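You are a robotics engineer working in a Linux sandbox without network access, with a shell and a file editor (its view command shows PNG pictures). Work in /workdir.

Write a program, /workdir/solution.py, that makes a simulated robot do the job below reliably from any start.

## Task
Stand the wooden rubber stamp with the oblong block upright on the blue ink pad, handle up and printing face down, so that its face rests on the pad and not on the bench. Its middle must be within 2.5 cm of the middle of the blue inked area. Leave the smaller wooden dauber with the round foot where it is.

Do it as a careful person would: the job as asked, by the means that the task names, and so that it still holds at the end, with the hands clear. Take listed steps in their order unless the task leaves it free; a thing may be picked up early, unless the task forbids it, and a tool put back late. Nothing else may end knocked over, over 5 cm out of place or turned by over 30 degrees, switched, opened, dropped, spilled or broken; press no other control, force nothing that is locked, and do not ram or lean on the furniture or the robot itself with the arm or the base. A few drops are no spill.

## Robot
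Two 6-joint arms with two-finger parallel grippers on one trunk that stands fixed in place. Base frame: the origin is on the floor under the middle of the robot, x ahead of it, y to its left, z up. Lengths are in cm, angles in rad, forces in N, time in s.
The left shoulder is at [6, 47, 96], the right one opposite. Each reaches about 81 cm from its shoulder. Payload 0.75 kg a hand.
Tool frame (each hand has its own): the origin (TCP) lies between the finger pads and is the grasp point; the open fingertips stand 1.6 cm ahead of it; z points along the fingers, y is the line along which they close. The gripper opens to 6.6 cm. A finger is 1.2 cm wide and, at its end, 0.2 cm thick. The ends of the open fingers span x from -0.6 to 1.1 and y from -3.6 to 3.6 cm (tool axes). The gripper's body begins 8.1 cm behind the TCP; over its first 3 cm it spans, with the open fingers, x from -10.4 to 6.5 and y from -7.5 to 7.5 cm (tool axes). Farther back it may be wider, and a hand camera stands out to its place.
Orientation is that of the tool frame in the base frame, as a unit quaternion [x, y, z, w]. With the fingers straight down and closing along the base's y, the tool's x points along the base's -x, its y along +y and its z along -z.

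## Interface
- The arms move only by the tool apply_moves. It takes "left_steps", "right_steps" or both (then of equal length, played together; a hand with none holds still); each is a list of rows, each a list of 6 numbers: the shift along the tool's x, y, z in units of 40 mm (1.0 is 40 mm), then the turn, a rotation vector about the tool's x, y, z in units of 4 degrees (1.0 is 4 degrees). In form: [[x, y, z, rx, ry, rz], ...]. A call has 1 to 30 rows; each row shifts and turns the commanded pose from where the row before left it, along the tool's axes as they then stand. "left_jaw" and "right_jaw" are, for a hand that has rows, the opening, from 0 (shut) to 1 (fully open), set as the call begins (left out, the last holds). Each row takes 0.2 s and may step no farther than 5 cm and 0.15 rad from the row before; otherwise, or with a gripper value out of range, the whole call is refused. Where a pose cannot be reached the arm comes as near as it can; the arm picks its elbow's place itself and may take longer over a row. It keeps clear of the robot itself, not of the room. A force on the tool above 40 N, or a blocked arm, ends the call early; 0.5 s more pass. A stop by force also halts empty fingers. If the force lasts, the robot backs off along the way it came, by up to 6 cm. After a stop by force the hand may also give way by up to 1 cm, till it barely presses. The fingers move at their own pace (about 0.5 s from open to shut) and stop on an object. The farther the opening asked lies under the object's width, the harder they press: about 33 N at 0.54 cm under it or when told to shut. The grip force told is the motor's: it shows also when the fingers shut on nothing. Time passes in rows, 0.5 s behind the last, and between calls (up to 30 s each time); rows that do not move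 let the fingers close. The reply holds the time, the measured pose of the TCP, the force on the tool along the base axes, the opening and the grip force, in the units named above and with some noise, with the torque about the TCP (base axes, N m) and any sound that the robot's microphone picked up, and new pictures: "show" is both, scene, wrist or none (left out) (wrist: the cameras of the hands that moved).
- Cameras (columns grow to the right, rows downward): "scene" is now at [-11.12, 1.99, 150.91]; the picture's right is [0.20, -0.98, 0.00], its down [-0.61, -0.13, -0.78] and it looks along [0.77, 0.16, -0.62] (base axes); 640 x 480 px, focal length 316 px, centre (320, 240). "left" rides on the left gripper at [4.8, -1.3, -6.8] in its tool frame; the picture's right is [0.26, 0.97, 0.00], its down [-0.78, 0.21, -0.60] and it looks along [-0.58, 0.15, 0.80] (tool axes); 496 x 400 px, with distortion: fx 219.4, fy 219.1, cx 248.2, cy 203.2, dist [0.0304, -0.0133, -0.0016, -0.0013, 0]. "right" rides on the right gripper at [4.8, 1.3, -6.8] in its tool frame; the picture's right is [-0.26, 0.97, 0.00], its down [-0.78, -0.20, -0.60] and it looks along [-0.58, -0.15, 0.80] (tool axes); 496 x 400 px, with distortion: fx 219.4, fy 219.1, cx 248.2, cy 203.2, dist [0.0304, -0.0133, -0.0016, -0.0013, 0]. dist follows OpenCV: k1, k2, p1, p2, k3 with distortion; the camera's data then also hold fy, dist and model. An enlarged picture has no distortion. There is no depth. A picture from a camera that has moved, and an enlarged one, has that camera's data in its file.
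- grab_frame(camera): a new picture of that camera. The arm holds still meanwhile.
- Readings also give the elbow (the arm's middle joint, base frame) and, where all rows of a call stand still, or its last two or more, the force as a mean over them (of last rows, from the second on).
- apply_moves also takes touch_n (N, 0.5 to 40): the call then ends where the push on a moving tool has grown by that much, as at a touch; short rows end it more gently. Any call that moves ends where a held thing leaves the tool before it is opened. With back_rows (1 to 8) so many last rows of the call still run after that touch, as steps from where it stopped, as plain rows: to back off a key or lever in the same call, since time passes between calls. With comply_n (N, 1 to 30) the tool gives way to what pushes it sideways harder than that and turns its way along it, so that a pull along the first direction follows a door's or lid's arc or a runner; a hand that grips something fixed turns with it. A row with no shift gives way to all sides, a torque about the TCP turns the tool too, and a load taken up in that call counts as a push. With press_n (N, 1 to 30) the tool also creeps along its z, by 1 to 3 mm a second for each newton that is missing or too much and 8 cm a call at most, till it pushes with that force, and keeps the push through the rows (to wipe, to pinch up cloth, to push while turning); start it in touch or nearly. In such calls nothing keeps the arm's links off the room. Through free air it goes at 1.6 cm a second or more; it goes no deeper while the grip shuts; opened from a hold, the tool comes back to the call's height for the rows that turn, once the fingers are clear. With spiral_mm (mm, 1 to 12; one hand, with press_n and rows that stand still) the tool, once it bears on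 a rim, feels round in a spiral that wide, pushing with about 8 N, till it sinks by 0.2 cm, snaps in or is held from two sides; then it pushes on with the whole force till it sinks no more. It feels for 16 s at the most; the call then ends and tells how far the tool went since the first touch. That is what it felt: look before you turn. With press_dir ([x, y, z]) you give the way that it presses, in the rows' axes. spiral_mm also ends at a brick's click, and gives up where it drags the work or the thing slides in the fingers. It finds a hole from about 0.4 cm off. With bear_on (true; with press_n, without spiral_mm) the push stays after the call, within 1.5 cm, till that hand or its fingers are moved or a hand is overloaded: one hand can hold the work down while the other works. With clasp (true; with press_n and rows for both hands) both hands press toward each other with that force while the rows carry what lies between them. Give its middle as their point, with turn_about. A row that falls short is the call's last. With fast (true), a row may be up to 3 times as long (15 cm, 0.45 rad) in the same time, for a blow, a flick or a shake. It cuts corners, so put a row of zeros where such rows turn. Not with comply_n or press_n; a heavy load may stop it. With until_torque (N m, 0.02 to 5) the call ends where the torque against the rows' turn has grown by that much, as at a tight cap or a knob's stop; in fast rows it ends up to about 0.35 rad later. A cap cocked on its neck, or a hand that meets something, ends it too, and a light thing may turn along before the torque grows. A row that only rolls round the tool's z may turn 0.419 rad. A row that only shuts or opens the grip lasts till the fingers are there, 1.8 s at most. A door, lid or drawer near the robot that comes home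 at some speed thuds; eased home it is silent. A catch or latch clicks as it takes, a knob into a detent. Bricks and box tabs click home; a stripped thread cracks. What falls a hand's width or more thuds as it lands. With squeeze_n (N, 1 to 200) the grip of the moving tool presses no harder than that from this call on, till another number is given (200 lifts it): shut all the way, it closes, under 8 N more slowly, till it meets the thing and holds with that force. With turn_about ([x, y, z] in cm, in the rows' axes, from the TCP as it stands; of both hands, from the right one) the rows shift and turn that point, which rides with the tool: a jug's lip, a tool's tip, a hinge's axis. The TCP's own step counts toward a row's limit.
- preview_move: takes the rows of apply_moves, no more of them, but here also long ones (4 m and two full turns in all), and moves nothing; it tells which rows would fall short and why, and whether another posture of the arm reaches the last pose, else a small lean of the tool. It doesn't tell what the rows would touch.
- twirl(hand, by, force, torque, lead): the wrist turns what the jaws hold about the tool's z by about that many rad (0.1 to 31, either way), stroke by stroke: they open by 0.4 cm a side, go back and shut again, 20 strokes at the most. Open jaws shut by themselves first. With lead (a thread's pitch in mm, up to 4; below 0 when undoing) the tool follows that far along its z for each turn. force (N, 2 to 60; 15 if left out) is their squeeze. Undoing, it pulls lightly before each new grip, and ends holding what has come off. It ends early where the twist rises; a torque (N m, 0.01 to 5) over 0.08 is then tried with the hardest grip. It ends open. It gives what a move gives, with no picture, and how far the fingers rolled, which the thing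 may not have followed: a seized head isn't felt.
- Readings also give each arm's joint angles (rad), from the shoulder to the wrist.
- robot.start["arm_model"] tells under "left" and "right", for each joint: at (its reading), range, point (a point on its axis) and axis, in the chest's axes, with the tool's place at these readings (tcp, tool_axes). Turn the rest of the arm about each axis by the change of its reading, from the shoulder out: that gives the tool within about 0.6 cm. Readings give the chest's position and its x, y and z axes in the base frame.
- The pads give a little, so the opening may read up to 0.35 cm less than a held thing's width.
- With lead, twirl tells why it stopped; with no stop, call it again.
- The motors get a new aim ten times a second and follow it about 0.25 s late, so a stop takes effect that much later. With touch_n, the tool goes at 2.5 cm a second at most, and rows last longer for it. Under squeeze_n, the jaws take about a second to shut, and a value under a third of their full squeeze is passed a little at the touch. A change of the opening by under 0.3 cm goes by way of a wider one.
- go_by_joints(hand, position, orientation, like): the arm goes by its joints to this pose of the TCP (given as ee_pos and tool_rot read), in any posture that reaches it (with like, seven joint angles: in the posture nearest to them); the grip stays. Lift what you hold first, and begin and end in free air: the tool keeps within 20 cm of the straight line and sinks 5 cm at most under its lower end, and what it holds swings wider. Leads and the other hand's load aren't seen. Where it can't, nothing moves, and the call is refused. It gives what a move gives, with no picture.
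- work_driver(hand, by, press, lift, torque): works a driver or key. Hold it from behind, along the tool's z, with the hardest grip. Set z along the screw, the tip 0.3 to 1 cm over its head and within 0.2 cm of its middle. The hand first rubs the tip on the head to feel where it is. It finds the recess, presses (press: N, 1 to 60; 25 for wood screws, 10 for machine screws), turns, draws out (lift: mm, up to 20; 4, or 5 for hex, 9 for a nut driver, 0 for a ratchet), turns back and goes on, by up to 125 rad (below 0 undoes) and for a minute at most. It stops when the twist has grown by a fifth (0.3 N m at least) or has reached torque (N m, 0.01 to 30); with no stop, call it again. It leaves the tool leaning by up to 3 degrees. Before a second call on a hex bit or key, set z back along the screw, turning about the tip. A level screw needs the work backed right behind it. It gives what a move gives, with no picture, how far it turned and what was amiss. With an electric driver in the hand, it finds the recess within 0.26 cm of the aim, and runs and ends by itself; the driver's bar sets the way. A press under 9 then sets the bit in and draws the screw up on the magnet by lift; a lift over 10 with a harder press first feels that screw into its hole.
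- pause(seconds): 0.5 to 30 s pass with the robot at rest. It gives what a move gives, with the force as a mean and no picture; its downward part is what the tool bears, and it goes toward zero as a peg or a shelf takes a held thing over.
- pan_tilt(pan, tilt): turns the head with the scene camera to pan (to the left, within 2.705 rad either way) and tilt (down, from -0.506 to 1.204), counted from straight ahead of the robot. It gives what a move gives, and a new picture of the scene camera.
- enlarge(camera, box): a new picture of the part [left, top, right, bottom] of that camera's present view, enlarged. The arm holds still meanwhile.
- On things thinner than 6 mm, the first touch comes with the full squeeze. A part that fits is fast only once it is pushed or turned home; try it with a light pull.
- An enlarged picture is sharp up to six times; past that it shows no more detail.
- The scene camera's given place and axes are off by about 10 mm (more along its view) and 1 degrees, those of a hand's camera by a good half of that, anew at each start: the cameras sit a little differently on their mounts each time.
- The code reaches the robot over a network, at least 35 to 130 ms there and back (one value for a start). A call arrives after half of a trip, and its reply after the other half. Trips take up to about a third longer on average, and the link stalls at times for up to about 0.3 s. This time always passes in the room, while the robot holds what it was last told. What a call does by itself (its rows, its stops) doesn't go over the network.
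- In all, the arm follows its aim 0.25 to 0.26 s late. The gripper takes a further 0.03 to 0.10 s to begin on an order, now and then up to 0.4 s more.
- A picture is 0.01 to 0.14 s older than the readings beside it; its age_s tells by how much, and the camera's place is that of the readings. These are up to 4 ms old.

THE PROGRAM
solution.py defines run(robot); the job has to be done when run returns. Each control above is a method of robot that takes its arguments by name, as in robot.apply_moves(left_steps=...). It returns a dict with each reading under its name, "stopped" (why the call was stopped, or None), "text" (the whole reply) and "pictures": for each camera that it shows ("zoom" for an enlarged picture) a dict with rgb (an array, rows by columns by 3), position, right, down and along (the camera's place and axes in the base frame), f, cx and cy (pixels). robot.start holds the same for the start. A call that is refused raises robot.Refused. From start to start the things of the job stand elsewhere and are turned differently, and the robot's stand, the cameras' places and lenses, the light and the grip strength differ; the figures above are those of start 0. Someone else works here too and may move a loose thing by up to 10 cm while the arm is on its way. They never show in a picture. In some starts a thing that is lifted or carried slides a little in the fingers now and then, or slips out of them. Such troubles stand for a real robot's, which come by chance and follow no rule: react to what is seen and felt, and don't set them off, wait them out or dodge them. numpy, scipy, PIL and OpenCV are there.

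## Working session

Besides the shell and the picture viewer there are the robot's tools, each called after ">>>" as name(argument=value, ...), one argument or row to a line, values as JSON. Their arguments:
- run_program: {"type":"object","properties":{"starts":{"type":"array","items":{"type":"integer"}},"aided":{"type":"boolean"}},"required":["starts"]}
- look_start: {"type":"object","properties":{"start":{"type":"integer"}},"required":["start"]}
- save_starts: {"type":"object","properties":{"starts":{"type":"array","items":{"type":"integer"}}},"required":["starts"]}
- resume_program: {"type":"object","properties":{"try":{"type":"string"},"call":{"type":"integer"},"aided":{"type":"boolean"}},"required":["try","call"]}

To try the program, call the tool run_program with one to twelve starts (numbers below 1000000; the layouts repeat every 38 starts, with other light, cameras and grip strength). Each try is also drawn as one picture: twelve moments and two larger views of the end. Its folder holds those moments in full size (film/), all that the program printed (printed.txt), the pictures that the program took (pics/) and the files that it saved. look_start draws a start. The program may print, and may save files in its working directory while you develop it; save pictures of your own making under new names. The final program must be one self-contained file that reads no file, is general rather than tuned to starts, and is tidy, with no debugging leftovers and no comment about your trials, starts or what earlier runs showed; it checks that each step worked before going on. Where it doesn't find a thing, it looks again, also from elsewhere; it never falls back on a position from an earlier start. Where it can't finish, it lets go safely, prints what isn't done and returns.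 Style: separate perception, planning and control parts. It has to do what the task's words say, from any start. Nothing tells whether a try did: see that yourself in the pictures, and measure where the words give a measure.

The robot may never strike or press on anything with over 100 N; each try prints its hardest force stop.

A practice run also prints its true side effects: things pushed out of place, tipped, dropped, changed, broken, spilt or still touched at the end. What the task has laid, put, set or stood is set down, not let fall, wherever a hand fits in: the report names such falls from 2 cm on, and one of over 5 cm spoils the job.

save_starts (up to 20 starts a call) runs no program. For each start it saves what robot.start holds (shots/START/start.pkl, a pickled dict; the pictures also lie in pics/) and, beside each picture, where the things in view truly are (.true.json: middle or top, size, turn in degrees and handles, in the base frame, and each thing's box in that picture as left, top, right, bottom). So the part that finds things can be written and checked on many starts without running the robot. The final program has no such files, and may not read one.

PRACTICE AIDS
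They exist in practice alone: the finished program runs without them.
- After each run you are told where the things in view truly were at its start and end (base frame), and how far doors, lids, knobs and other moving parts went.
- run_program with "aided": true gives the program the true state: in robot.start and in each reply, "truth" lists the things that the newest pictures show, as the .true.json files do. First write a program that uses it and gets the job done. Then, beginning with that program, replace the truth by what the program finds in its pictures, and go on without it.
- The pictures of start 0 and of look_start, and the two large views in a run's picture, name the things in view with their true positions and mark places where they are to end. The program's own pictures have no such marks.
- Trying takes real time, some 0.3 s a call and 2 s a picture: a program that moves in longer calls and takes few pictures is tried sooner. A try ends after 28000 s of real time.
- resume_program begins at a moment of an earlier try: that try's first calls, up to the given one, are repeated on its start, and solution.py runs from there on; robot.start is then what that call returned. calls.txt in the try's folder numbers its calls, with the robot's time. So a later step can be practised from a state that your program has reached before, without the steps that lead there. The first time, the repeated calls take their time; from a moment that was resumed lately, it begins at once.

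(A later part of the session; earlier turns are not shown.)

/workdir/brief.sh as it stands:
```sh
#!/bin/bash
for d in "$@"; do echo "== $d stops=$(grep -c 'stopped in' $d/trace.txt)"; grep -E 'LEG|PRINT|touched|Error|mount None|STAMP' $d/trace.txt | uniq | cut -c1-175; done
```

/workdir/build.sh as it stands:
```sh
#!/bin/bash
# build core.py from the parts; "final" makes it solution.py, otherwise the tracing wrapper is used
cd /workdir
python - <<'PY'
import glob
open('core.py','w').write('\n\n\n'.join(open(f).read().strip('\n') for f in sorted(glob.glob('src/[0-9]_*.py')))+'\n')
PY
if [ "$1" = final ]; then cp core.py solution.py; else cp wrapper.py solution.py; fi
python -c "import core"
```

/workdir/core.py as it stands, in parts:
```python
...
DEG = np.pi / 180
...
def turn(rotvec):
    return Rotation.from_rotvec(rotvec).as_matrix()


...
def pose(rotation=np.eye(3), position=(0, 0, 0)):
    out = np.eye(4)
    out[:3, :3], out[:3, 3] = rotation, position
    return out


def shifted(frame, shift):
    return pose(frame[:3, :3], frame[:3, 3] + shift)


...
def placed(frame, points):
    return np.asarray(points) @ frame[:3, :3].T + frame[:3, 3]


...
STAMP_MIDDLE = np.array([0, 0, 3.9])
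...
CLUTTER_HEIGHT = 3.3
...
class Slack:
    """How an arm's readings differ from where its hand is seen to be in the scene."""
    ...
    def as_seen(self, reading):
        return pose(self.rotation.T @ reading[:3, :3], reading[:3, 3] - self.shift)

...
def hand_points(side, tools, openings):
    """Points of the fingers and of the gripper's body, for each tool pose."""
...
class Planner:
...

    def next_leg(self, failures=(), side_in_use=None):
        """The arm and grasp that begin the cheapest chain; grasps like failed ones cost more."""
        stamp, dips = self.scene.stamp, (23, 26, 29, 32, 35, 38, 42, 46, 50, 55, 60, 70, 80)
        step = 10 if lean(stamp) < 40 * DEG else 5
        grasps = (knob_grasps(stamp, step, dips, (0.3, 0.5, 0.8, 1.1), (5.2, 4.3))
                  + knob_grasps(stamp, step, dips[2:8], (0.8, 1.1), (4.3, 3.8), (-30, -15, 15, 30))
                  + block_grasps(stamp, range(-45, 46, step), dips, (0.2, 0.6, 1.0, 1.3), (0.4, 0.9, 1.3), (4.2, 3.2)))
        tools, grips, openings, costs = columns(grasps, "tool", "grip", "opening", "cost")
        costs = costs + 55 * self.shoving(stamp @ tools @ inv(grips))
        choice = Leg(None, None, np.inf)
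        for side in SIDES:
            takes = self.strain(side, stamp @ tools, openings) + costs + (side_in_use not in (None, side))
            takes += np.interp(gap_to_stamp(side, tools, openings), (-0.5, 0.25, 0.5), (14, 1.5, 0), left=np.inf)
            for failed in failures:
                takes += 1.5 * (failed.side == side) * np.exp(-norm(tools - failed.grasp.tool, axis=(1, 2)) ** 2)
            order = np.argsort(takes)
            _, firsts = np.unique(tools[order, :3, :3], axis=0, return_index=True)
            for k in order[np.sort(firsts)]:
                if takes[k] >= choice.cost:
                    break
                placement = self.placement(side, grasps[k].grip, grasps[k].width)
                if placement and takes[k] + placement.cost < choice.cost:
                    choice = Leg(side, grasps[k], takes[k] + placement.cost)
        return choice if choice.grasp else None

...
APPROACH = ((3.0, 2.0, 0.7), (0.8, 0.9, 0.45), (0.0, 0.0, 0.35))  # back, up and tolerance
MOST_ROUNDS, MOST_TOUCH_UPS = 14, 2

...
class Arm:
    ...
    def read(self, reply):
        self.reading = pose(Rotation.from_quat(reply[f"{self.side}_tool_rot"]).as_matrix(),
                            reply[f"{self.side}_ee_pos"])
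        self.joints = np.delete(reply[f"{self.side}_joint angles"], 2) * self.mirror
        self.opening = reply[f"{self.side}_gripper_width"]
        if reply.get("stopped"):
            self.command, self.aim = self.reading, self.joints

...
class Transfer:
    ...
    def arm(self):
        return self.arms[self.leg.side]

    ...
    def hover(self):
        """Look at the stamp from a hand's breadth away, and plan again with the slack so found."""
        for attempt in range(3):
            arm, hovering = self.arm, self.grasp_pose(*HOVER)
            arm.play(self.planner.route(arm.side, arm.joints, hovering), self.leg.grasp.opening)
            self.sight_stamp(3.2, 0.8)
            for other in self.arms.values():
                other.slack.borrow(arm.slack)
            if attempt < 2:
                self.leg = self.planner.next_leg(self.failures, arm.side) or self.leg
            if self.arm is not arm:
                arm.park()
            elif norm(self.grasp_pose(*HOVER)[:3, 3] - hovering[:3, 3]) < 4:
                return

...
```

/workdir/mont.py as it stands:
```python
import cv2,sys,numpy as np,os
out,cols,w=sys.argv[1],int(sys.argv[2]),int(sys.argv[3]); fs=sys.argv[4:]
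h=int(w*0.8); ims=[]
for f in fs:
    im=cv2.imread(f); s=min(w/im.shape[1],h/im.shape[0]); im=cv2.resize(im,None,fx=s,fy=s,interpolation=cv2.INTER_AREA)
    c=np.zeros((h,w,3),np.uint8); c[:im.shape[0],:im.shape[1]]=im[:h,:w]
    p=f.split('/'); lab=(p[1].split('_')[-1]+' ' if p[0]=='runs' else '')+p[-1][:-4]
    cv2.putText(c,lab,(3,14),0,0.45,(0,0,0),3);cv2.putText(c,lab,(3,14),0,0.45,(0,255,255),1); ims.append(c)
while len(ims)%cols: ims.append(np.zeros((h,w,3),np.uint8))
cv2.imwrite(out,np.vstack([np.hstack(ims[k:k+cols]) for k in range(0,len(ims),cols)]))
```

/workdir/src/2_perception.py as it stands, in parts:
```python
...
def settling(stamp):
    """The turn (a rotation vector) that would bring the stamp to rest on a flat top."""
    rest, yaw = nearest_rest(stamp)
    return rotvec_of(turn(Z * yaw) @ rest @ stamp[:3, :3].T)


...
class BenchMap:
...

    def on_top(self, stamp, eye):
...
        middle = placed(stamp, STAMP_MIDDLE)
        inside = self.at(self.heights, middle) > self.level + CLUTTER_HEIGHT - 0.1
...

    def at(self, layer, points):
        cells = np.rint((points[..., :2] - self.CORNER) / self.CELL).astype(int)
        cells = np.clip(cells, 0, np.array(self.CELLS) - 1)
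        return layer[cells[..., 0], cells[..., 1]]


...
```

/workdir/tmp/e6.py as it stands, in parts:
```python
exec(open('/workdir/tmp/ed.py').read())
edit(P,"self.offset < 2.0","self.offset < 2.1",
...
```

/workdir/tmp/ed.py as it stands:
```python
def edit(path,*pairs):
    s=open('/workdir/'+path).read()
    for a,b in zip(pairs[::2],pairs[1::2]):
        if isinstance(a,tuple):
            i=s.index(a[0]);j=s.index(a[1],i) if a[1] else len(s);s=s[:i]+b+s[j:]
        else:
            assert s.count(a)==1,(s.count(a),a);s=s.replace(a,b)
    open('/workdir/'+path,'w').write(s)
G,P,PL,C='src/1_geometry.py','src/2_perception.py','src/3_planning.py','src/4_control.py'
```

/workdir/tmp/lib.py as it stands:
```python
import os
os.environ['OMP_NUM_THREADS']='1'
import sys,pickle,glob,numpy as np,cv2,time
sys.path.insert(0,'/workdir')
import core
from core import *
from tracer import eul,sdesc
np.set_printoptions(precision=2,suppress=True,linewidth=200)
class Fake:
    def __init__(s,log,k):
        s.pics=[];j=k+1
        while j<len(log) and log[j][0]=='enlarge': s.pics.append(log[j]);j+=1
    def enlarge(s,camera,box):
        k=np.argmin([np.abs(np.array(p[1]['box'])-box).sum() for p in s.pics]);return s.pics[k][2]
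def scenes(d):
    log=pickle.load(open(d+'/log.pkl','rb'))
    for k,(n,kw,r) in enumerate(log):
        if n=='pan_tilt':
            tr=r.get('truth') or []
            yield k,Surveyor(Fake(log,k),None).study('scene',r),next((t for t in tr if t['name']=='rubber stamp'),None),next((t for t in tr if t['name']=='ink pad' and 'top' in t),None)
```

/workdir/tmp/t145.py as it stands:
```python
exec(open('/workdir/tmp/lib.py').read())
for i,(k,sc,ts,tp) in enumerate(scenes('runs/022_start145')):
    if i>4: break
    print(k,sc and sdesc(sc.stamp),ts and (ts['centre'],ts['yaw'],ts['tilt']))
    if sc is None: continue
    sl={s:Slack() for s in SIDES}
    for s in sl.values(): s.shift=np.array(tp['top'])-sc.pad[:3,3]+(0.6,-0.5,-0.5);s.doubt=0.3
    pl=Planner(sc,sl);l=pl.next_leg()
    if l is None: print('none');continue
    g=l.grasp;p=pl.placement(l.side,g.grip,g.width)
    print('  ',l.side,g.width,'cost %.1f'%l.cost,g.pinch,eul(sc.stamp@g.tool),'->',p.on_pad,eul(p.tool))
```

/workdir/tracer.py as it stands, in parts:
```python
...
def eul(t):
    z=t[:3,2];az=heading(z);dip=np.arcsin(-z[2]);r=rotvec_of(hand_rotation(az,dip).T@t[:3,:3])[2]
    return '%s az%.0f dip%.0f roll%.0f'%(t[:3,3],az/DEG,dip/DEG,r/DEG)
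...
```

```bash
cd /workdir && grep -E '^      #|-- |held#|PRINT' runs/027_start230/trace.txt | cut -c1-170 | sed -n 12,75p
```

```text
      #20 t31.1 l rows4 p[55.84, 22.71, 93.67] F[-14   3   1] w5.20/0 
      #21 t34.3 l rows13 p[56.0, 15.75, 92.21] F[-20   6   2] w5.20/0 
      #23 t36.2 l rows6 p[55.55, 14.76, 89.6] F[-10   4   2] w5.20/0 
      #25 t37.7 l rows4 p[55.47, 14.08, 88.51] F[3 0 6] w5.20/0 
  -- take
      #27 t39.4 l rows4 p[55.42, 13.95, 88.46] F[2 0 5] w2.92/33 
      #28 t41.2 l rows6 p[55.58, 13.87, 89.99] F[13 -5 -7] w2.92/33 
      #29 t42.6 l rows4 p[55.71, 13.8, 91.99] F[13 -4 -7] w2.92/33 
  -- carry
    held#30 match 0.982 pinch [0.28 0.06 0.66] twist [-0.1   0.01 -0.27]
      #31 t49.3 l rows30 p[54.77, 7.96, 97.78] F[-4  4  2] w2.72/34 
    held#32 match 0.748 pinch [0.83 0.01 2.13] twist [ -2.61  87.47 -38.15]
      #33 t57.6 l rows30 p[53.58, 8.07, 98.98] F[ 17 -16  -1] w2.72/33 
      #34 t60.2 l rows10 p[53.56, 7.99, 98.93] F[-6  4  2] w2.72/33 
    held#35 match 0.940 pinch [0.59 0.03 2.26] twist [47.69 24.03 30.32]
      #36 t63.8 l rows25 p[53.57, 7.29, 100.15] F[ 9 -8  4] w0.00/25 ['stopped in row 8 (left hand): the held thing left the tool; the commanded pose is now the measured 
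      #37 ANCHOR None
PRINT Starting over: stopped in row 8 (left hand): the held thing left the tool; the commanded pose is now the measured one.
  -- break_off
  -- let_go
      #38 t66.3 l rows4 p[53.49, 7.36, 99.71] F[ 6 -5  4] w6.56/0 
      #39 t67.9 l rows5 p[53.35, 7.55, 102.62] F[ 5 -5 -6] w6.56/0 
      #40 t70.0 l rows8 p[50.88, 9.09, 109.56] F[ 2 -2 -9] w6.56/0 
      #41 t75.0 l rows22 p[35.68, 48.16, 110.59] F[12 -1  6] w6.56/0 
  -- hover
      #47 t85.1 l rows27 p[52.32, 2.7, 100.83] F[-12  10   0] w5.17/0 
  -- approach
      #49 t87.8 l rows4 p[52.34, 2.67, 100.82] F[-13  10  -1] w5.17/0 
      #50 t91.2 l rows14 p[54.85, -1.53, 95.29] F[-21  16  -2] w5.17/0 
      #52 t93.0 l rows6 p[55.75, -2.86, 92.79] F[-22  20  -2] w5.17/0 
      #54 t94.6 l rows4 p[55.98, -3.43, 91.51] F[-22  19   1] w5.17/0 
  -- take
      #56 t96.3 l rows4 p[56.02, -3.48, 91.53] F[-6  5  4] w2.98/33 
      #57 t98.1 l rows6 p[56.03, -3.62, 92.49] F[11 -9 -6] w2.98/33 
      #58 t99.6 l rows5 p[56.2, -3.78, 94.56] F[ 24 -20  -2] w2.98/33 
  -- carry
    held#59 match 0.912 pinch [ 0.16 -0.2   1.12] twist [ 0.05 -0.   -0.23]
      #60 t101.5 l rows5 p[57.84, -0.39, 94.8] F[ 25 -19  -2] w0.00/26 
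PRINT Starting over: the stamp slipped out of the fingers.
  -- break_off
  -- let_go
      #62 t103.3 l rows4 p[57.72, -0.27, 94.85] F[ 9 -8 -5] w5.22/0 
      #63 t104.9 l rows5 p[57.6, -0.22, 97.22] F[ 0  0 -8] w5.22/0 
      #64 t107.0 l rows8 p[56.5, 2.21, 103.65] F[12 -9 -3] w5.22/0 
      #65 t112.8 l rows26 p[35.42, 47.84, 110.58] F[14  0  6] w6.60/0 
  -- hover
      #71 t124.5 l rows30 p[47.02, 17.45, 100.79] F[-8  9  0] w4.20/0 
      #72 t127.5 l rows12 p[42.54, 7.84, 97.87] F[-2  4  4] w4.20/0 
PRINT Starting over: the stamp is not where it was.
  -- break_off
  -- let_go
      #74 t129.0 l rows4 p[42.53, 7.82, 97.85] F[-4  5  2] w4.20/0 
      #75 t130.6 l rows5 p[42.42, 7.87, 99.22] F[ 5 -7 -6] w4.20/0 
      #76 t131.9 l rows4 p[42.37, 7.84, 100.3] F[ 3 -4 -6] w4.20/0 
      #77 t133.9 l rows7 p[39.07, 9.22, 106.29] F[ 4 -3 -7] w4.20/0 
      #78 t140.5 l rows30 p[37.03, 47.5, 109.87] F[10 -1  2] w6.60/0 
      #79 t142.4 l rows7 p[35.69, 48.16, 110.5] F[12  0  6] w6.60/0 
  -- hover
      #85 t152.8 l rows25 p[55.92, 8.62, 99.23] F[-17  10   0] w5.20/0 
  -- approach
      #87 t155.5 l rows4 p[55.95, 8.58, 99.26] F[-16   8   0] w5.20/0 
      #88 t158.3 l rows11 p[56.71, 4.11, 95.37] F[-18  10   1] w5.20/0 
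      #90 t160.1 l rows6 p[57.17, 2.38, 92.97] F[-18  11   2] w5.20/0 
      #92 t161.6 l rows4 p[57.69, 1.9, 91.84] F[1 0 3] w5.20/0 
```

```bash
cd /workdir && python - <<'EOF'
exec(open('/workdir/tmp/ed.py').read())
edit(P,
('    def on_top(self','    def at(self'),
'''    def on_top(self, stamp, eye):
        """The stamp, slid up the line of sight if it rests flat and would be inside another thing."""
        middle = placed(stamp, STAMP_MIDDLE)
        inside = self.at(self.heights, middle) > self.level + CLUTTER_HEIGHT - 0.1
        if inside and norm(settling(stamp)) < 13 * DEG:
            return shifted(stamp, (eye - middle) / (eye - middle)[2] * CLUTTER_HEIGHT)
        return stamp

''')
EOF
./build.sh; grep -n pan_tilt runs/027_start230/calls.txt | head -6
```

```text
13:13 19.7 s pan_tilt
42:42 76.0 s pan_tilt
66:66 113.8 s pan_tilt
80:80 143.5 s pan_tilt
102:102 180.5 s pan_tilt
115:115 207.2 s pan_tilt
```

>>> resume_program(
  try="027_start230",
  call=102,
  aided=true,
)

```text
start 230: the program ran to its end; ended at 498 s after 192 calls; force stops 0; side effects: none; picture: runs/028_start230/film.png
truly, at the start (base frame, cm): rubber stamp middle [54.3, 11.6, 87.1], turned -8.0 degrees; ink pad top [62.4, 12.0, 86.4], turned 66.0 degrees; surface plate middle [56.4, -6.0, 86.5], turned -90.0 degrees; ink pad middle [59.1, 13.5, 85.8], turned 66.0 degrees
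truly, at the end (base frame, cm): rubber stamp middle [61.7, 11.8, 90.3], turned -102.0 degrees; ink pad top [62.6, 12.3, 86.4], turned 66.0 degrees
Starting over: stopped in row 1 (left hand): the held thing left the tool; the commanded pose is now the measured one.
Starting over: stopped in row 8 (left hand): the held thing left the tool; the commanded pose is now the measured one.
Starting over: the stamp is not where it was.
Starting over: the stamp is not where it was.
Done: the stamp stands on the pad, 0.8 cm from the middle of the ink.
```

```bash
cd /workdir && ./brief.sh runs/028_*; grep -vE '^      #|err |slack|planner' runs/026_start215/trace.txt | cut -c1-170 | head -75
```

```text
== runs/028_start230 stops=4
  STAMP match 0.944 mid [57.38  3.69 87.83] yaw -170 tilt 47 roll 1
  LEG left knob cost 4.6 (grasp 3.4) open 5.2 [57.66  2.02 89.75] az-15 dip55 roll-0 -> PAD [62.51 13.29 92.02] az16 dip22 roll-46 [1.3s]
  LEG left knob cost 5.9 (grasp 0.0) open 5.2 [57.63  2.21 89.69] az-80 dip23 roll0 -> relay [59.38 39.73 86.19] az-102 dip65 roll3 [1.3s]
  LEG left knob cost 4.7 (grasp 3.4) open 5.2 [57.66  2.02 89.75] az-15 dip55 roll-0 -> PAD [62.53 13.34 92.02] az6 dip22 roll-46 [1.3s]
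PRINT Starting over: stopped in row 1 (left hand): the held thing left the tool; the commanded pose is now the measured one.
  STAMP match 0.937 mid [57.3   4.8  87.66] yaw -180 tilt 55 roll 1
  LEG left knob cost 4.8 (grasp 0.5) open 5.2 [57.26  3.54 89.5 ] az-85 dip26 roll-0 -> relay [59.39 40.01 86.74] az-93 dip60 roll9 [1.1s]
  LEG left knob cost 4.7 (grasp 0.5) open 5.2 [57.26  3.51 89.53] az-85 dip29 roll-0 -> relay [59.38 39.97 86.75] az-92 dip63 roll10 [1.2s]
PRINT Starting over: stopped in row 8 (left hand): the held thing left the tool; the commanded pose is now the measured one.
  STAMP match 0.871 mid [58.99  8.76 86.77] yaw -49 tilt 72 roll -0
  LEG left block cost 5.2 (grasp 1.0) open 4.2 [54.79  8.46 87.19] az-10 dip64 roll42 -> relay [59.34 35.06 87.23] az30 dip70 roll-0 [0.8s]
  LEG left knob cost 4.8 (grasp 3.1) open 5.2 [60.68 10.47 87.94] az-99 dip38 roll-0 -> PAD [62.47 13.7  92.15] az-61 dip50 roll109 [0.9s]
  LEG left block cost 5.5 (grasp 1.0) open 4.2 [54.79  8.46 87.19] az-10 dip64 roll42 -> relay [59.34 35.06 87.23] az30 dip70 roll-0 [0.8s]
PRINT Starting over: the stamp is not where it was.
  STAMP match 0.868 mid [58.97  8.76 86.77] yaw -49 tilt 72 roll -0
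  LEG left block cost 6.5 (grasp 1.0) open 4.2 [54.73  8.5  87.2 ] az-21 dip56 roll32 -> relay [59.28 35.02 87.2 ] az30 dip60 roll-0 [0.8s]
  LEG left knob cost 6.1 (grasp 4.1) open 5.2 [60.64 10.5  87.92] az-94 dip35 roll0 -> PAD [62.49 13.71 92.14] az-62 dip46 roll102 [0.9s]
  LEG left block cost 6.5 (grasp 1.0) open 4.2 [54.73  8.5  87.2 ] az-21 dip56 roll32 -> relay [59.28 35.02 87.2 ] az30 dip60 roll-0 [0.8s]
PRINT Starting over: the stamp is not where it was.
  STAMP match 0.872 mid [58.96  8.76 86.79] yaw -49 tilt 72 roll -0
  LEG left block cost 8.1 (grasp 2.0) open 4.2 [54.39  8.74 87.53] az-29 dip47 roll26 -> relay [58.94 34.83 87.58] az30 dip50 roll-0 [0.8s]
  LEG left knob cost 5.2 (grasp 3.1) open 5.2 [60.66 10.47 87.95] az-99 dip38 roll0 -> PAD [62.46 13.7  92.16] az-61 dip50 roll109 [0.9s]
  LEG left block cost 8.1 (grasp 2.0) open 4.2 [54.39  8.74 87.53] az-29 dip47 roll26 -> relay [60.06 34.7  87.58] az45 dip50 roll0 [0.9s]
    touched at -0.74
  STAMP match 0.906 mid [60.8  39.02 85.83] yaw 45 tilt 90 roll -0
  LEG left knob cost 0.1 (grasp 0.1) open 5.2 [58.99 40.81 86.34] az-45 dip42 roll0 -> PAD [62.37 13.59 92.04] az-14 dip48 roll-180 [0.6s]
  LEG left knob cost 0.1 (grasp 0.1) open 5.2 [58.99 40.81 86.34] az-45 dip42 roll0 -> PAD [62.38 13.63 92.04] az-19 dip48 roll-180 [0.6s]
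    touched at 0.20
  STAMP match 0.882 mid [62.06 12.98 89.6 ] yaw -102 tilt 0 roll 0
PRINT Done: the stamp stands on the pad, 0.8 cm from the middle of the ink.
      TRUE stamp [56.2, -7.6, 87.2] 58.0 95 85.2
      TRUE pad [55.2, -0.6, 86.4] 166.0
  mount [ 0.24  0.09 -0.23]
  mount [-0.43 -0.25  0.29]
  pad match 0.986 [57.17  1.34 87.19] yaw 168
  STAMP match 0.925 mid [58.3  -5.6  88.09] yaw 58 tilt 97 roll 2
  LEG left knob cost 1.8 (grasp 0.9) open 4.3 [56.2  -4.24 88.28] az-47 dip42 roll0 -> PAD [57.06  1.84 93.55] az-70 dip39 roll-161 [0.7s]
  -- hover
    track#19 stamp match 0.924 at [-1.37 -2.92 11.85] jump [-0.95 -3.02  1.22] twist [ 1.99 -1.91 -2.34]
  LEG left knob cost 2.0 (grasp 0.9) open 4.3 [56.2  -4.24 88.28] az-47 dip42 roll0 -> PAD [57.06  1.84 93.55] az-70 dip39 roll-161 [0.7s]
  -- approach
    track#22 stamp match 0.940 at [1.45 0.07 4.01] jump [ 0.16  0.2  -0.7 ] twist [ 2.04  3.25 -0.6 ]
    track#24 stamp match 0.948 at [0.69 0.04 3.96] jump [ 0.01 -0.05 -0.15] twist [ 0.15 -1.02  0.32]
    track#26 stamp match 0.950 at [0.69 0.08 4.13] jump [-0.07  0.07  0.03] twist [ 0.11 -0.69  0.32]
    track#28 stamp match 0.946 at [1.43 0.09 4.74] jump [0.05 0.03 0.04] twist [ 0.13 -0.55 -0.12]
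    track#30 stamp match 0.958 at [ 1.22 -0.18  2.02] jump [ 0.04 -0.14 -0.02] twist [ 0.25 -0.82  0.21]
      TRUE pad [55.3, -0.7, 86.4] 166.0
    track#32 stamp match 0.913 at [1.25 0.16 0.42] jump [ 0.51  0.16 -0.49] twist [ 1.36 -0.65  0.91]
      TRUE stamp [55.9, -7.1, 87.2] 58.0 95 85.2
      TRUE pad [55.0, -0.2, 86.4] 166.0
    track#34 stamp match 0.902 at [0.66 0.06 1.01] jump [-0.25  0.06  0.11] twist [0.96 0.07 0.15]
      TRUE stamp [56.1, -7.2, 87.2] 58.0 95 85.2
      TRUE pad [55.1, -0.2, 86.4] 166.0
      TRUE pad [55.2, -0.2, 86.4] 166.0
    track#36 stamp match 0.903 at [ 1.43  0.18 -0.09] jump [ 0.57  0.13 -0.68] twist [1.42 0.65 0.59]
      TRUE stamp [55.1, -6.3, 87.2] 58.0 95 85.2
      TRUE pad [54.2, 0.6, 86.4] 166.0
    track#38 stamp match 0.896 at [ 1.47  0.18 -0.28] jump [ 0.87 -0.01 -1.21] twist [1.35 1.68 0.5 ]
PRINT Starting over: the hand does not get to the stamp.
  -- break_off
  -- let_go
      TRUE pad [54.2, 0.7, 86.4] 166.0
      TRUE stamp [55.0, -6.2, 87.2] 58.0 95 85.2
      TRUE pad [54.1, 0.7, 86.4] 166.0
  pad match 0.981 [55.99  2.71 87.2 ] yaw 168
  STAMP match 0.928 mid [57.11 -4.25 88.08] yaw 58 tilt 97 roll 2
  LEG left knob cost 1.4 (grasp 0.9) open 4.3 [55.03 -2.9  88.3 ] az-47 dip46 roll0 -> PAD [56.03  3.23 93.53] az-87 dip35 roll-162 [0.7s]
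  -- hover
    track#50 stamp match 0.916 at [-2.69 -0.34 13.87] jump [-2.41 -0.    3.06] twist [-1.06 -1.01 -0.04]
  LEG left knob cost 1.4 (grasp 0.7) open 4.3 [54.99 -2.89 88.29] az-42 dip42 roll-0 -> PAD [55.91  3.21 93.57] az-75 dip40 roll-167 [0.6s]
  -- approach
    track#53 stamp match 0.956 at [1.63 0.02 3.85] jump [ 0.43 -0.   -0.98] twist [0.82 0.16 0.69]
    track#55 stamp match 0.956 at [-0.29  0.29  3.94] jump [-0.3   0.04  0.27] twist [ 0.28 -0.64  1.08]
    track#57 stamp match 0.949 at [2.01 0.02 4.6 ] jump [ 0.21  0.01 -0.27] twist [-0.    0.21 -0.19]
    track#59 stamp match 0.965 at [1.13 0.04 1.96] jump [-0.08 -0.08  0.05] twist [ 0.18 -0.52  0.33]
      TRUE stamp [55.2, -6.4, 87.2] 58.0 95 85.2
      TRUE pad [54.3, 0.6, 86.4] 166.0
    track#61 stamp match 0.927 at [0.99 0.1  1.41] jump [0.15 0.06 0.47] twist [-0.26 -4.    1.32]
      TRUE stamp [55.6, -6.6, 87.2] 58.0 95 85.2
      TRUE pad [54.7, 0.4, 86.4] 166.0
    track#63 stamp match 0.905 at [1.27 0.12 0.52] jump [ 0.03  0.12 -0.55] twist [ 0.23 -2.58  0.73]
      TRUE stamp [55.3, -6.0, 87.2] 58.0 95 85.2
      TRUE pad [54.5, 0.9, 86.4] 167.0
    track#65 stamp match 0.921 at [0.92 0.07 1.48] jump [-0.12  0.23  0.49] twist [-0.66 -3.48  0.74]
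      TRUE stamp [55.6, -6.3, 87.2] 58.0 95 85.2
      TRUE pad [54.8, 0.7, 86.4] 166.0
      TRUE stamp [55.7, -6.3, 87.2] 58.0 95 85.2
    track#67 stamp match 0.903 at [1.27 0.12 0.46] jump [ 0.25  0.02 -0.64] twist [ 0.29 -2.28  0.88]
PRINT Starting over: the hand does not get to the stamp.
  -- break_off
  -- let_go
      TRUE stamp [55.7, -6.2, 87.2] 58.0 95 85.2
      TRUE pad [54.9, 0.8, 86.4] 166.0
  pad match 0.982 [56.72  2.8  87.18] yaw 168
  STAMP match 0.933 mid [57.82 -4.17 88.07] yaw 58 tilt 97 roll 2
  LEG left knob cost 2.6 (grasp 0.7) open 5.2 [55.73 -2.79 88.26] az-52 dip42 roll0 -> PAD [56.64  3.3  93.55] az-71 dip38 roll-155 [0.7s]
  -- hover
    track#79 stamp match 0.926 at [-2.71  0.4  10.48] jump [-0.81  0.2   0.73] twist [-0.99  0.43 -1.72]
  LEG left knob cost 2.8 (grasp 0.7) open 5.2 [55.73 -2.79 88.26] az-52 dip42 roll0 -> PAD [56.64  3.3  93.55] az-71 dip38 roll-155 [0.7s]
  -- approach
    track#82 stamp match 0.942 at [ 2.19 -0.31  4.31] jump [ 0.43 -0.26 -0.69] twist [ 0.43 -0.25  0.11]
    track#84 stamp match 0.949 at [-0.74  0.16  3.7 ] jump [-0.32 -0.02  0.22] twist [ 0.08 -0.21  0.16]
    track#86 stamp match 0.945 at [2.26 0.28 4.69] jump [ 0.24  0.17 -0.22] twist [-0.24 -0.23  0.38]
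    track#88 stamp match 0.906 at [ 0.71 -0.15  1.92] jump [-0.17 -0.16  0.2 ] twist [ 0.44 -1.31  0.4 ]
      TRUE stamp [56.0, -6.5, 87.2] 58.0 95 85.2
```

```bash
cd /workdir && grep -vE 'err |planner' runs/028_start230/trace.txt | cut -c1-150 | sed -n 12,150p | grep -vE '^      #.*w(5.2|6.6|4.2|5.1|4.1)'
```

```text
  pad match 0.978 [62.77 13.22 85.58] yaw 65
  STAMP match 0.944 mid [57.38  3.69 87.83] yaw -170 tilt 47 roll 1
  LEG left knob cost 4.6 (grasp 3.4) open 5.2 [57.66  2.02 89.75] az-15 dip55 roll-0 -> PAD [62.51 13.29 92.02] az16 dip22 roll-46 [1.3s]
  -- hover
    track#19 stamp match 0.938 at [-0.   -1.91 10.37] jump [-0.72 -1.97 -0.51] twist [ 2.63  0.36 -4.  ]
    slack [-0.13 -1.61  0.74] [-3.35  1.21  1.43]
  LEG left knob cost 5.9 (grasp 0.0) open 5.2 [57.63  2.21 89.69] az-80 dip23 roll0 -> relay [59.38 39.73 86.19] az-102 dip65 roll3 [1.3s]
    track#22 stamp match 0.939 at [-0.91  2.12  8.01] jump [-0.3   1.78 -1.88] twist [-5.64 -2.33 -0.21]
    slack [0.75 0.1  1.47] [-4.74 -0.68  5.71]
  LEG left knob cost 4.7 (grasp 3.4) open 5.2 [57.66  2.02 89.75] az-15 dip55 roll-0 -> PAD [62.53 13.34 92.02] az6 dip22 roll-46 [1.3s]
    track#25 stamp match 0.963 at [ 2.32 -2.21 11.85] jump [ 1.36 -2.1   0.39] twist [1.61 3.27 3.93]
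    slack [-0.01 -1.7   0.63] [-3.42  1.58  2.32]
  -- approach
    track#28 stamp match 0.932 at [0.79 0.39 4.59] jump [-0.28  0.16 -0.13] twist [ 1.31 -1.88 -0.28]
    slack [ 0.13 -1.51  0.87] [-4.26  0.82  2.1 ]
    track#30 stamp match 0.949 at [ 0.87 -0.2   4.23] jump [ 0.09  0.05 -0.11] twist [ 0.7  -0.86 -0.24]
    slack [-0.01 -1.4   0.9 ] [-4.71  0.49  2.02]
    track#32 stamp match 0.959 at [ 1.25 -0.11  4.66] jump [ 0.04  0.03 -0.01] twist [ 0.19 -0.32 -0.33]
    slack [-0.05 -1.34  0.88] [-4.91  0.37  2.11]
    track#34 stamp match 0.918 at [0.53 0.15 1.85] jump [-0.06  0.02 -0.08] twist [ 1.22 -0.72 -0.63]
    slack [-0.04 -1.31  0.98] [-5.25  0.29  2.07]
    track#36 stamp match 0.940 at [0.51 0.07 0.29] jump [ 0.03  0.02 -0.17] twist [-0.63  0.19  0.76]
    slack [-0.15 -1.25  1.11] [-5.25  0.29  2.07]
  -- take
      #37 t240.7 l rows4 p[57.9, 0.67, 91.22] F[-13  14   1] w2.86/33 
      TRUE stamp [56.8, 2.5, 88.7] 13.0 45 84.8
      #38 t242.5 l rows6 p[58.1, 0.54, 93.82] F[ 16 -17  -4] w0.00/26 
      TRUE stamp [57.3, 2.6, 88.6] 2.0 46 84.8
      #39 t243.2 l rows3 p[58.07, 0.55, 93.41] F[ 16 -17   3] w0.00/26 ['stopped in row 1 (left hand): the held thing left the tool; the commanded pos
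      #40 ANCHOR None
      TRUE stamp [57.2, 3.0, 88.5] -1.0 51 84.8
PRINT Starting over: stopped in row 1 (left hand): the held thing left the tool; the commanded pose is now the measured one.
  -- break_off
  -- let_go
      TRUE stamp [57.1, 3.6, 88.4] 0.0 54 84.8
      TRUE pad [62.5, 12.1, 86.4] 66.0
  pad match 0.978 [62.65 13.22 85.7 ] yaw 65
  STAMP match 0.937 mid [57.3   4.8  87.66] yaw -180 tilt 55 roll 1
  LEG left knob cost 4.8 (grasp 0.5) open 5.2 [57.26  3.54 89.5 ] az-85 dip26 roll-0 -> relay [59.39 40.01 86.74] az-93 dip60 roll9 [1.1s]
  -- hover
    track#52 stamp match 0.954 at [ 1.63  1.85 10.1 ] jump [ 0.37  1.63 -1.37] twist [-4.31  0.1  -0.91]
    slack [0.76 0.13 1.37] [-5.07 -0.42  5.52]
  LEG left knob cost 4.7 (grasp 0.5) open 5.2 [57.26  3.51 89.53] az-85 dip29 roll-0 -> relay [59.38 39.97 86.75] az-92 dip63 roll10 [1.2s]
  -- approach
    track#55 stamp match 0.969 at [1.32 0.13 4.8 ] jump [-0.35 -0.02  0.06] twist [-0.55 -0.35 -0.27]
    slack [ 0.73 -0.08  1.64] [-5.25 -0.45  5.83]
    track#57 stamp match 0.977 at [0.75 0.03 2.07] jump [-0.08  0.09 -0.01] twist [-0.34  0.06 -0.3 ]
    slack [ 0.83 -0.11  1.71] [-5.24 -0.42  5.93]
    track#59 stamp match 0.978 at [0.22 0.08 0.82] jump [-0.01  0.06  0.  ] twist [-0.4   0.13 -0.27]
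    slack [ 0.89 -0.11  1.72] [-5.24 -0.42  5.93]
  -- take
      #60 t278.3 l rows4 p[58.12, 3.35, 91.25] F[-18   9   4] w2.96/33 
      TRUE stamp [57.1, 3.6, 88.4] -1.0 54 84.8
      #61 t280.1 l rows6 p[58.26, 3.22, 93.15] F[16 -9 -6] w3.13/0 
      TRUE stamp [57.2, 2.7, 89.1] 0.0 20 84.9
      #62 t281.7 l rows4 p[58.3, 3.24, 94.33] F[16 -9 -7] w2.96/33 
      TRUE stamp [57.3, 2.7, 90.3] 0.0 19 86.0
  -- carry
    held#63 match 0.973 pinch [0.52 0.06 0.65] twist [ -3.26 -32.4   -4.26]
    placement relay cost 4.1 [57.9  37.02 86.54] az25 dip84 roll161; stamp mid [60.   39.   85.93] yaw -225 tilt 90 roll -0
      #64 t285.1 l rows13 p[58.18, 8.49, 99.06] F[-11   5   2] w0.00/26 ['stopped in row 8 (left hand): the held thing left the tool; the commanded po
      TRUE stamp [58.8, 7.6, 87.4] -48.0 74 84.8
      TRUE pad [62.6, 12.3, 86.4] 66.0
      #65 ANCHOR None
PRINT Starting over: stopped in row 8 (left hand): the held thing left the tool; the commanded pose is now the measured one.
  -- break_off
  -- let_go
  pad match 0.974 [62.81 13.47 85.62] yaw 66
  STAMP match 0.871 mid [58.99  8.76 86.77] yaw -49 tilt 72 roll -0
  LEG left block cost 5.2 (grasp 1.0) open 4.2 [54.79  8.46 87.19] az-10 dip64 roll42 -> relay [59.34 35.06 87.23] az30 dip70 roll-0 [0.8s]
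  -- hover
    track#76 stamp match 0.866 at [-2.22  2.45 13.84] jump [-0.41 -2.61  0.87] twist [-0.49 -1.41  3.41]
    slack [-0.58 -1.8   0.1 ] [-4.57 -1.72  3.34]
  LEG left knob cost 4.8 (grasp 3.1) open 5.2 [60.68 10.47 87.94] az-99 dip38 roll-0 -> PAD [62.47 13.7  92.15] az-61 dip50 roll109 [0.9s]
    track#78 stamp match 0.924 at [-0.22  0.9  10.18] jump [-1.19  0.96 -0.69] twist [7.08 1.11 0.48]
    slack [ 1.33 -2.27  1.67] [-3.22  1.16 -1.44]
  LEG left block cost 5.5 (grasp 1.0) open 4.2 [54.79  8.46 87.19] az-10 dip64 roll42 -> relay [59.34 35.06 87.23] az30 dip70 roll-0 [0.8s]
    track#80 stamp match 0.538 at [-0.75  5.17 12.32] jump [ 1.57 -0.56  0.93] twist [ 15.01 -11.5    0.84]
PRINT Starting over: the stamp is not where it was.
  -- break_off
  -- let_go
  pad match 0.972 [62.83 13.47 85.6 ] yaw 66
  STAMP match 0.868 mid [58.97  8.76 86.77] yaw -49 tilt 72 roll -0
  LEG left block cost 6.5 (grasp 1.0) open 4.2 [54.73  8.5  87.2 ] az-21 dip56 roll32 -> relay [59.28 35.02 87.2 ] az30 dip60 roll-0 [0.8s]
  -- hover
    track#91 stamp match 0.860 at [ 0.77  4.65 13.07] jump [ 1.83 -0.47 -0.29] twist [-2.45 -2.4  -3.91]
    slack [-0.3  -1.36  0.57] [-5.28 -0.77  1.61]
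  LEG left knob cost 6.1 (grasp 4.1) open 5.2 [60.64 10.5  87.92] az-94 dip35 roll0 -> PAD [62.49 13.71 92.14] az-62 dip46 roll102 [0.9s]
    track#93 stamp match 0.915 at [-0.25  1.61 10.88] jump [-0.86  1.35 -0.13] twist [6.12 3.63 0.45]
    slack [ 1.95 -2.05  1.86] [-2.26  1.42 -2.7 ]
  LEG left block cost 6.5 (grasp 1.0) open 4.2 [54.73  8.5  87.2 ] az-21 dip56 roll32 -> relay [59.28 35.02 87.2 ] az30 dip60 roll-0 [0.8s]
    track#95 stamp match 0.515 at [ 0.11  4.79 12.05] jump [ 1.83 -0.84  0.04] twist [13.98 -8.7   0.15]
PRINT Starting over: the stamp is not where it was.
  -- break_off
  -- let_go
  pad match 0.973 [62.8  13.46 85.63] yaw 66
  STAMP match 0.872 mid [58.96  8.76 86.79] yaw -49 tilt 72 roll -0
  LEG left block cost 8.1 (grasp 2.0) open 4.2 [54.39  8.74 87.53] az-29 dip47 roll26 -> relay [58.94 34.83 87.58] az30 dip50 roll-0 [0.8s]
  -- hover
```

```bash
cd /workdir && python mont.py tmp/m.jpg 3 500 runs/026_start215/ov_017.jpg runs/026_start215/ov_030.jpg runs/026_start215/ov_032.jpg runs/026_start215/ov_034.jpg runs/026_start215/ov_036.jpg runs/026_start215/ov_038.jpg; grep -E '^      #|err |track|TRUE' runs/026_start215/trace.txt | sed -n 22,62p | cut -c1-160
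```

```text
        err [-0.01  0.19 -0.36] dq [ 1  1  7 -4  1 12] way [0 1 0 1 1 0] lag [ 2  8 21  3 -3  3]
    track#22 stamp match 0.940 at [1.45 0.07 4.01] jump [ 0.16  0.2  -0.7 ] twist [ 2.04  3.25 -0.6 ]
      #23 t38.5 l rows3 p[53.34, -4.89, 90.98] F[-9  8 -6] w4.29/0 
        err [-0.11  0.   -1.2 ] dq [ 0 17  1 -4 -1  4] way [1 0 0 0 1 1] lag [-1 36 22 -4 -3  7]
    track#24 stamp match 0.948 at [0.69 0.04 3.96] jump [ 0.01 -0.05 -0.15] twist [ 0.15 -1.02  0.32]
      #25 t40.1 l rows4 p[53.29, -4.79, 91.1] F[ 18 -21  -4] w4.29/0 
        err [-0.03  0.03 -1.15] dq [ 0 16  1 -4 -4  1] way [1 0 1 0 0 1] lag [-1 53  4 -8  3  8]
    track#26 stamp match 0.950 at [0.69 0.08 4.13] jump [-0.07  0.07  0.03] twist [ 0.11 -0.69  0.32]
      #27 t41.6 l rows3 p[53.31, -4.79, 91.97] F[ 5 -6 -7] w4.29/0 
        err [-0.1   0.01 -0.3 ] dq [-1  3  2  1  1 -6] way [1 0 1 0 0 1] lag [-2 56  7 -7  5  2]
    track#28 stamp match 0.946 at [1.43 0.09 4.74] jump [0.05 0.03 0.04] twist [ 0.13 -0.55 -0.12]
      #29 t43.6 l rows6 p[54.63, -5.99, 89.95] F[-21  22   0] w4.29/0 
        err [ 0.09 -0.04  0.33] dq [-1 -1 -9  9  2 -4] way [1 1 0 0 0 1] lag [-3  7 13  2  7 -2]
    track#30 stamp match 0.958 at [ 1.22 -0.18  2.02] jump [ 0.04 -0.14 -0.02] twist [ 0.25 -0.82  0.21]
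      #31 t45.5 l rows5 p[54.84, -6.47, 88.84] F[-19  20   6] w4.29/0 
      TRUE pad [55.3, -0.7, 86.4] 166.0
        err [ 0.02 -0.03  0.67] dq [ -1 -14  14   6 -18  -1] way [0 1 0 0 0 1] lag [  0  -7  24   8 -10  -3]
    track#32 stamp match 0.913 at [1.25 0.16 0.42] jump [ 0.51  0.16 -0.49] twist [ 1.36 -0.65  0.91]
      #33 t47.0 l rows3 p[54.57, -5.93, 88.9] F[ 22 -25  -2] w4.29/0 
      TRUE stamp [55.9, -7.1, 87.2] 58.0 95 85.2
      TRUE pad [55.0, -0.2, 86.4] 166.0
        err [ 0.12 -0.11  0.79] dq [  3  -3 -14 -15  11  14] way [1 0 1 0 0 1] lag [ 0 52 -7 -7  1 11]
    track#34 stamp match 0.902 at [0.66 0.06 1.01] jump [-0.25  0.06  0.11] twist [0.96 0.07 0.15]
      #35 t48.5 l rows3 p[54.88, -6.25, 88.77] F[-20  20   5] w4.29/0 
      TRUE stamp [56.1, -7.2, 87.2] 58.0 95 85.2
      TRUE pad [55.1, -0.2, 86.4] 166.0
        err [ 0.22 -0.29  0.55] dq [  0   5 -20   3   0  -8] way [0 1 0 1 1 0] lag [ 0 -2  4  6 -3 -4]
      TRUE pad [55.2, -0.2, 86.4] 166.0
    track#36 stamp match 0.903 at [ 1.43  0.18 -0.09] jump [ 0.57  0.13 -0.68] twist [1.42 0.65 0.59]
      #37 t50.2 l rows4 p[53.97, -5.3, 88.81] F[ 21 -22  -1] w4.29/0 
      TRUE stamp [55.1, -6.3, 87.2] 58.0 95 85.2
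      TRUE pad [54.2, 0.6, 86.4] 166.0
        err [-0.18 -0.08  0.58] dq [ -3 -14  13   5  -9  -5] way [1 0 1 0 0 1] lag [-3 39  6 -2 -8  6]
    track#38 stamp match 0.896 at [ 1.47  0.18 -0.28] jump [ 0.87 -0.01 -1.21] twist [1.35 1.68 0.5 ]
      #39 t52.0 l rows4 p[53.96, -5.28, 88.82] F[ 18 -20  -2] w4.29/0 
      TRUE pad [54.2, 0.7, 86.4] 166.0
      #40 t53.7 l rows5 p[53.97, -5.17, 89.63] F[  9 -12  -6] w4.29/0 
      TRUE stamp [55.0, -6.2, 87.2] 58.0 95 85.2
      TRUE pad [54.1, 0.7, 86.4] 166.0
        err [-0.14  0.23 -1.57] dq [ 0 19  0  7 11 -9] way [1 0 1 0 0 1] lag [-3 56  6  5  3 -3]
      #41 t55.1 l rows4 p[54.03, -5.33, 91.38] F[ 14 -15  -5] w4.29/0 
```

View /workdir/tmp/m.jpg

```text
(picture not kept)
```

```bash
cd /workdir && cat > tmp/t215.py <<'EOF'
exec(open('/workdir/tmp/lib.py').read())
import re
d='runs/026_start215'
log=pickle.load(open(d+'/log.pkl','rb'));t=open(d+'/trace.txt').read()
S=[(k,sc) for k,sc,_,_ in scenes(d)]
for n,sh,ro in re.findall(r'track#(\d+) stamp.*\n\s+slack \[(.*?)\] \[(.*?)\]',t):
    n=int(n);sc=[s for k,s in S if k<n][-1]
    r=next(log[j][2] for j in range(n,0,-1) if log[j][0]=='apply_moves')
    sl=Slack();sl.shift=np.array(sh.split(),float);sl.rotation=turn(np.array(ro.split(),float)*DEG)
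    T=sl.as_seen(pose(Rotation.from_quat(r['left_tool_rot']).as_matrix(),r['left_ee_pos']))
    f,b=hand_points('left',T,r['left_gripper_width']);B=sc.bench
    if T[2,3]-B.level>4.5: continue
    cl=lambda p,l:(p[:,2]-B.at(l,p)).min()
    L=placed(inv(sc.pad),b[-4:])+(0,0,1.4)
    print(n,eul(T),'tips %.1f body %.1f wide %.1f'%(cl(f,B.heights),cl(b,B.heights),cl(b,B.wide_heights)),'cam in pad frame',np.round(L,1).tolist())
EOF
python tmp/t215.py
```

```text
30 [56.01 -3.78 90.06] az-46 dip42 roll0 tips 1.1 body 4.5 wide 2.9 cam in pad frame [[9.8, 1.5, 4.6], [8.7, -0.2, 4.6], [8.6, 2.3, 4.5], [7.4, 0.7, 4.5]]
32 [56.59 -4.89 89.01] az-46 dip41 roll0 tips 1.2 body 3.3 wide 1.7 cam in pad frame [[9.0, 2.4, 3.4], [7.9, 0.8, 3.4], [7.8, 3.3, 3.3], [6.6, 1.6, 3.3]]
34 [56.1  -4.21 88.95] az-47 dip42 roll-0 tips 1.1 body 3.4 wide 1.8 cam in pad frame [[9.6, 1.8, 3.5], [8.5, 0.2, 3.5], [8.4, 2.7, 3.4], [7.2, 1.0, 3.4]]
36 [56.93 -5.26 88.81] az-47 dip41 roll-0 tips 1.0 body 3.1 wide 1.5 cam in pad frame [[8.6, 2.8, 3.3], [7.5, 1.1, 3.3], [7.4, 3.6, 3.2], [6.2, 1.9, 3.1]]
38 [57.05 -5.39 88.7 ] az-47 dip41 roll-0 tips 0.9 body 3.1 wide 1.5 cam in pad frame [[8.4, 2.8, 3.2], [7.3, 1.2, 3.2], [7.2, 3.7, 3.1], [6.1, 2.0, 3.1]]
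59 [54.6  -2.61 89.95] az-41 dip42 roll0 tips 1.0 body 4.3 wide 4.3 cam in pad frame [[10.3, 2.6, 4.4], [9.3, 0.9, 4.5], [9.0, 3.3, 4.3], [8.0, 1.6, 4.3]]
61 [54.8  -2.86 89.48] az-42 dip41 roll-0 tips 1.6 body 3.8 wide 2.2 cam in pad frame [[10.0, 2.7, 3.9], [9.0, 1.0, 3.9], [8.7, 3.5, 3.8], [7.7, 1.7, 3.8]]
63 [55.4  -3.44 89.11] az-42 dip41 roll1 tips 1.3 body 3.4 wide 1.8 cam in pad frame [[9.3, 3.1, 3.5], [8.3, 1.4, 3.5], [8.0, 3.9, 3.4], [7.0, 2.2, 3.4]]
65 [54.74 -2.74 89.47] az-42 dip41 roll-1 tips 0.4 body 3.7 wide 2.1 cam in pad frame [[10.1, 2.7, 3.9], [9.1, 1.0, 3.8], [8.8, 3.5, 3.8], [7.8, 1.7, 3.7]]
67 [55.43 -3.49 89.06] az-42 dip41 roll1 tips 1.2 body 3.4 wide 1.8 cam in pad frame [[9.2, 3.1, 3.5], [8.2, 1.3, 3.5], [7.9, 3.8, 3.4], [6.9, 2.1, 3.4]]
84 [53.8  -0.6  89.85] az-52 dip45 roll-0 tips 1.0 body 4.7 wide 4.7 cam in pad frame [[11.5, -0.7, 4.9], [10.2, -2.2, 4.9], [10.3, 0.3, 4.7], [9.1, -1.2, 4.7]]
88 [55.4  -2.14 89.59] az-51 dip42 roll0 tips 0.6 body 4.1 wide 2.5 cam in pad frame [[9.6, 0.5, 4.2], [8.4, -1.0, 4.2], [8.5, 1.5, 4.1], [7.2, -0.1, 4.1]]
90 [55.86 -2.6  89.12] az-51 dip41 roll-1 tips 0.1 body 3.5 wide 1.9 cam in pad frame [[9.1, 0.9, 3.6], [7.9, -0.6, 3.6], [8.0, 1.9, 3.5], [6.7, 0.3, 3.5]]
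92 [55.77 -2.69 88.9 ] az-51 dip41 roll2 tips -0.0 body 3.2 wide 1.7 cam in pad frame [[9.1, 0.8, 3.4], [7.8, -0.7, 3.4], [7.9, 1.8, 3.2], [6.6, 0.3, 3.3]]
94 [55.76 -2.68 88.97] az-52 dip41 roll0 tips -0.0 body 3.3 wide 1.7 cam in pad frame [[9.1, 0.9, 3.4], [7.8, -0.6, 3.4], [8.0, 1.8, 3.3], [6.7, 0.3, 3.3]]
96 [55.79 -2.74 88.95] az-51 dip41 roll0 tips -0.0 body 3.3 wide 1.7 cam in pad frame [[9.1, 1.0, 3.4], [7.8, -0.5, 3.4], [8.0, 2.0, 3.3], [6.7, 0.4, 3.3]]
```

```bash
cd /workdir && python - <<'EOF'
exec(open('/workdir/tmp/ed.py').read())
edit(PL,
'''    def next_leg(self, failures=(), side_in_use=None):
        """The arm and grasp that begin the cheapest chain; grasps like failed ones cost more."""
''','''    def next_leg(self, failures=(), begun=None):
        """The arm and grasp that begin the cheapest chain.

        Grasps cost more if they are like failed ones, or unlike the one that the hand has begun.
        """
''',
' + costs + (side_in_use not in (None, side))',' + costs',
'''            for failed in failures:
''','''            if begun:
                change = norm((tools - begun.grasp.tool)[:, :3, :3], axis=(1, 2))
                takes += np.minimum(change + 2 * (side != begun.side), 1.3)
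            for failed in failures:
''')
edit(C,'self.planner.next_leg(self.failures, arm.side)','self.planner.next_leg(self.failures, self.leg)',
'MOST_ROUNDS, MOST_TOUCH_UPS = 14, 2','MOST_ROUNDS, MOST_TOUCH_UPS = 20, 2')
EOF
./build.sh && awk 'length>120' core.py; python tmp/t145.py | head -3
```

```text
13 mid [62.07 -4.47 85.1 ] yaw -0 tilt 90 roll 0 ([62.0, -3.7, 86.6], 0.0, 89)
   left 3.2 cost 6.3 [0.  0.  6.2] [62.01 -2.07 85.46] az-55 dip35 roll-0 -> True [68.41 13.3  91.19] az-4 dip43 roll129
51 mid [68.73 12.8  88.79] yaw 27 tilt 0 roll 0 ([68.2, 13.3, 90.4], 27.0, 2)
```

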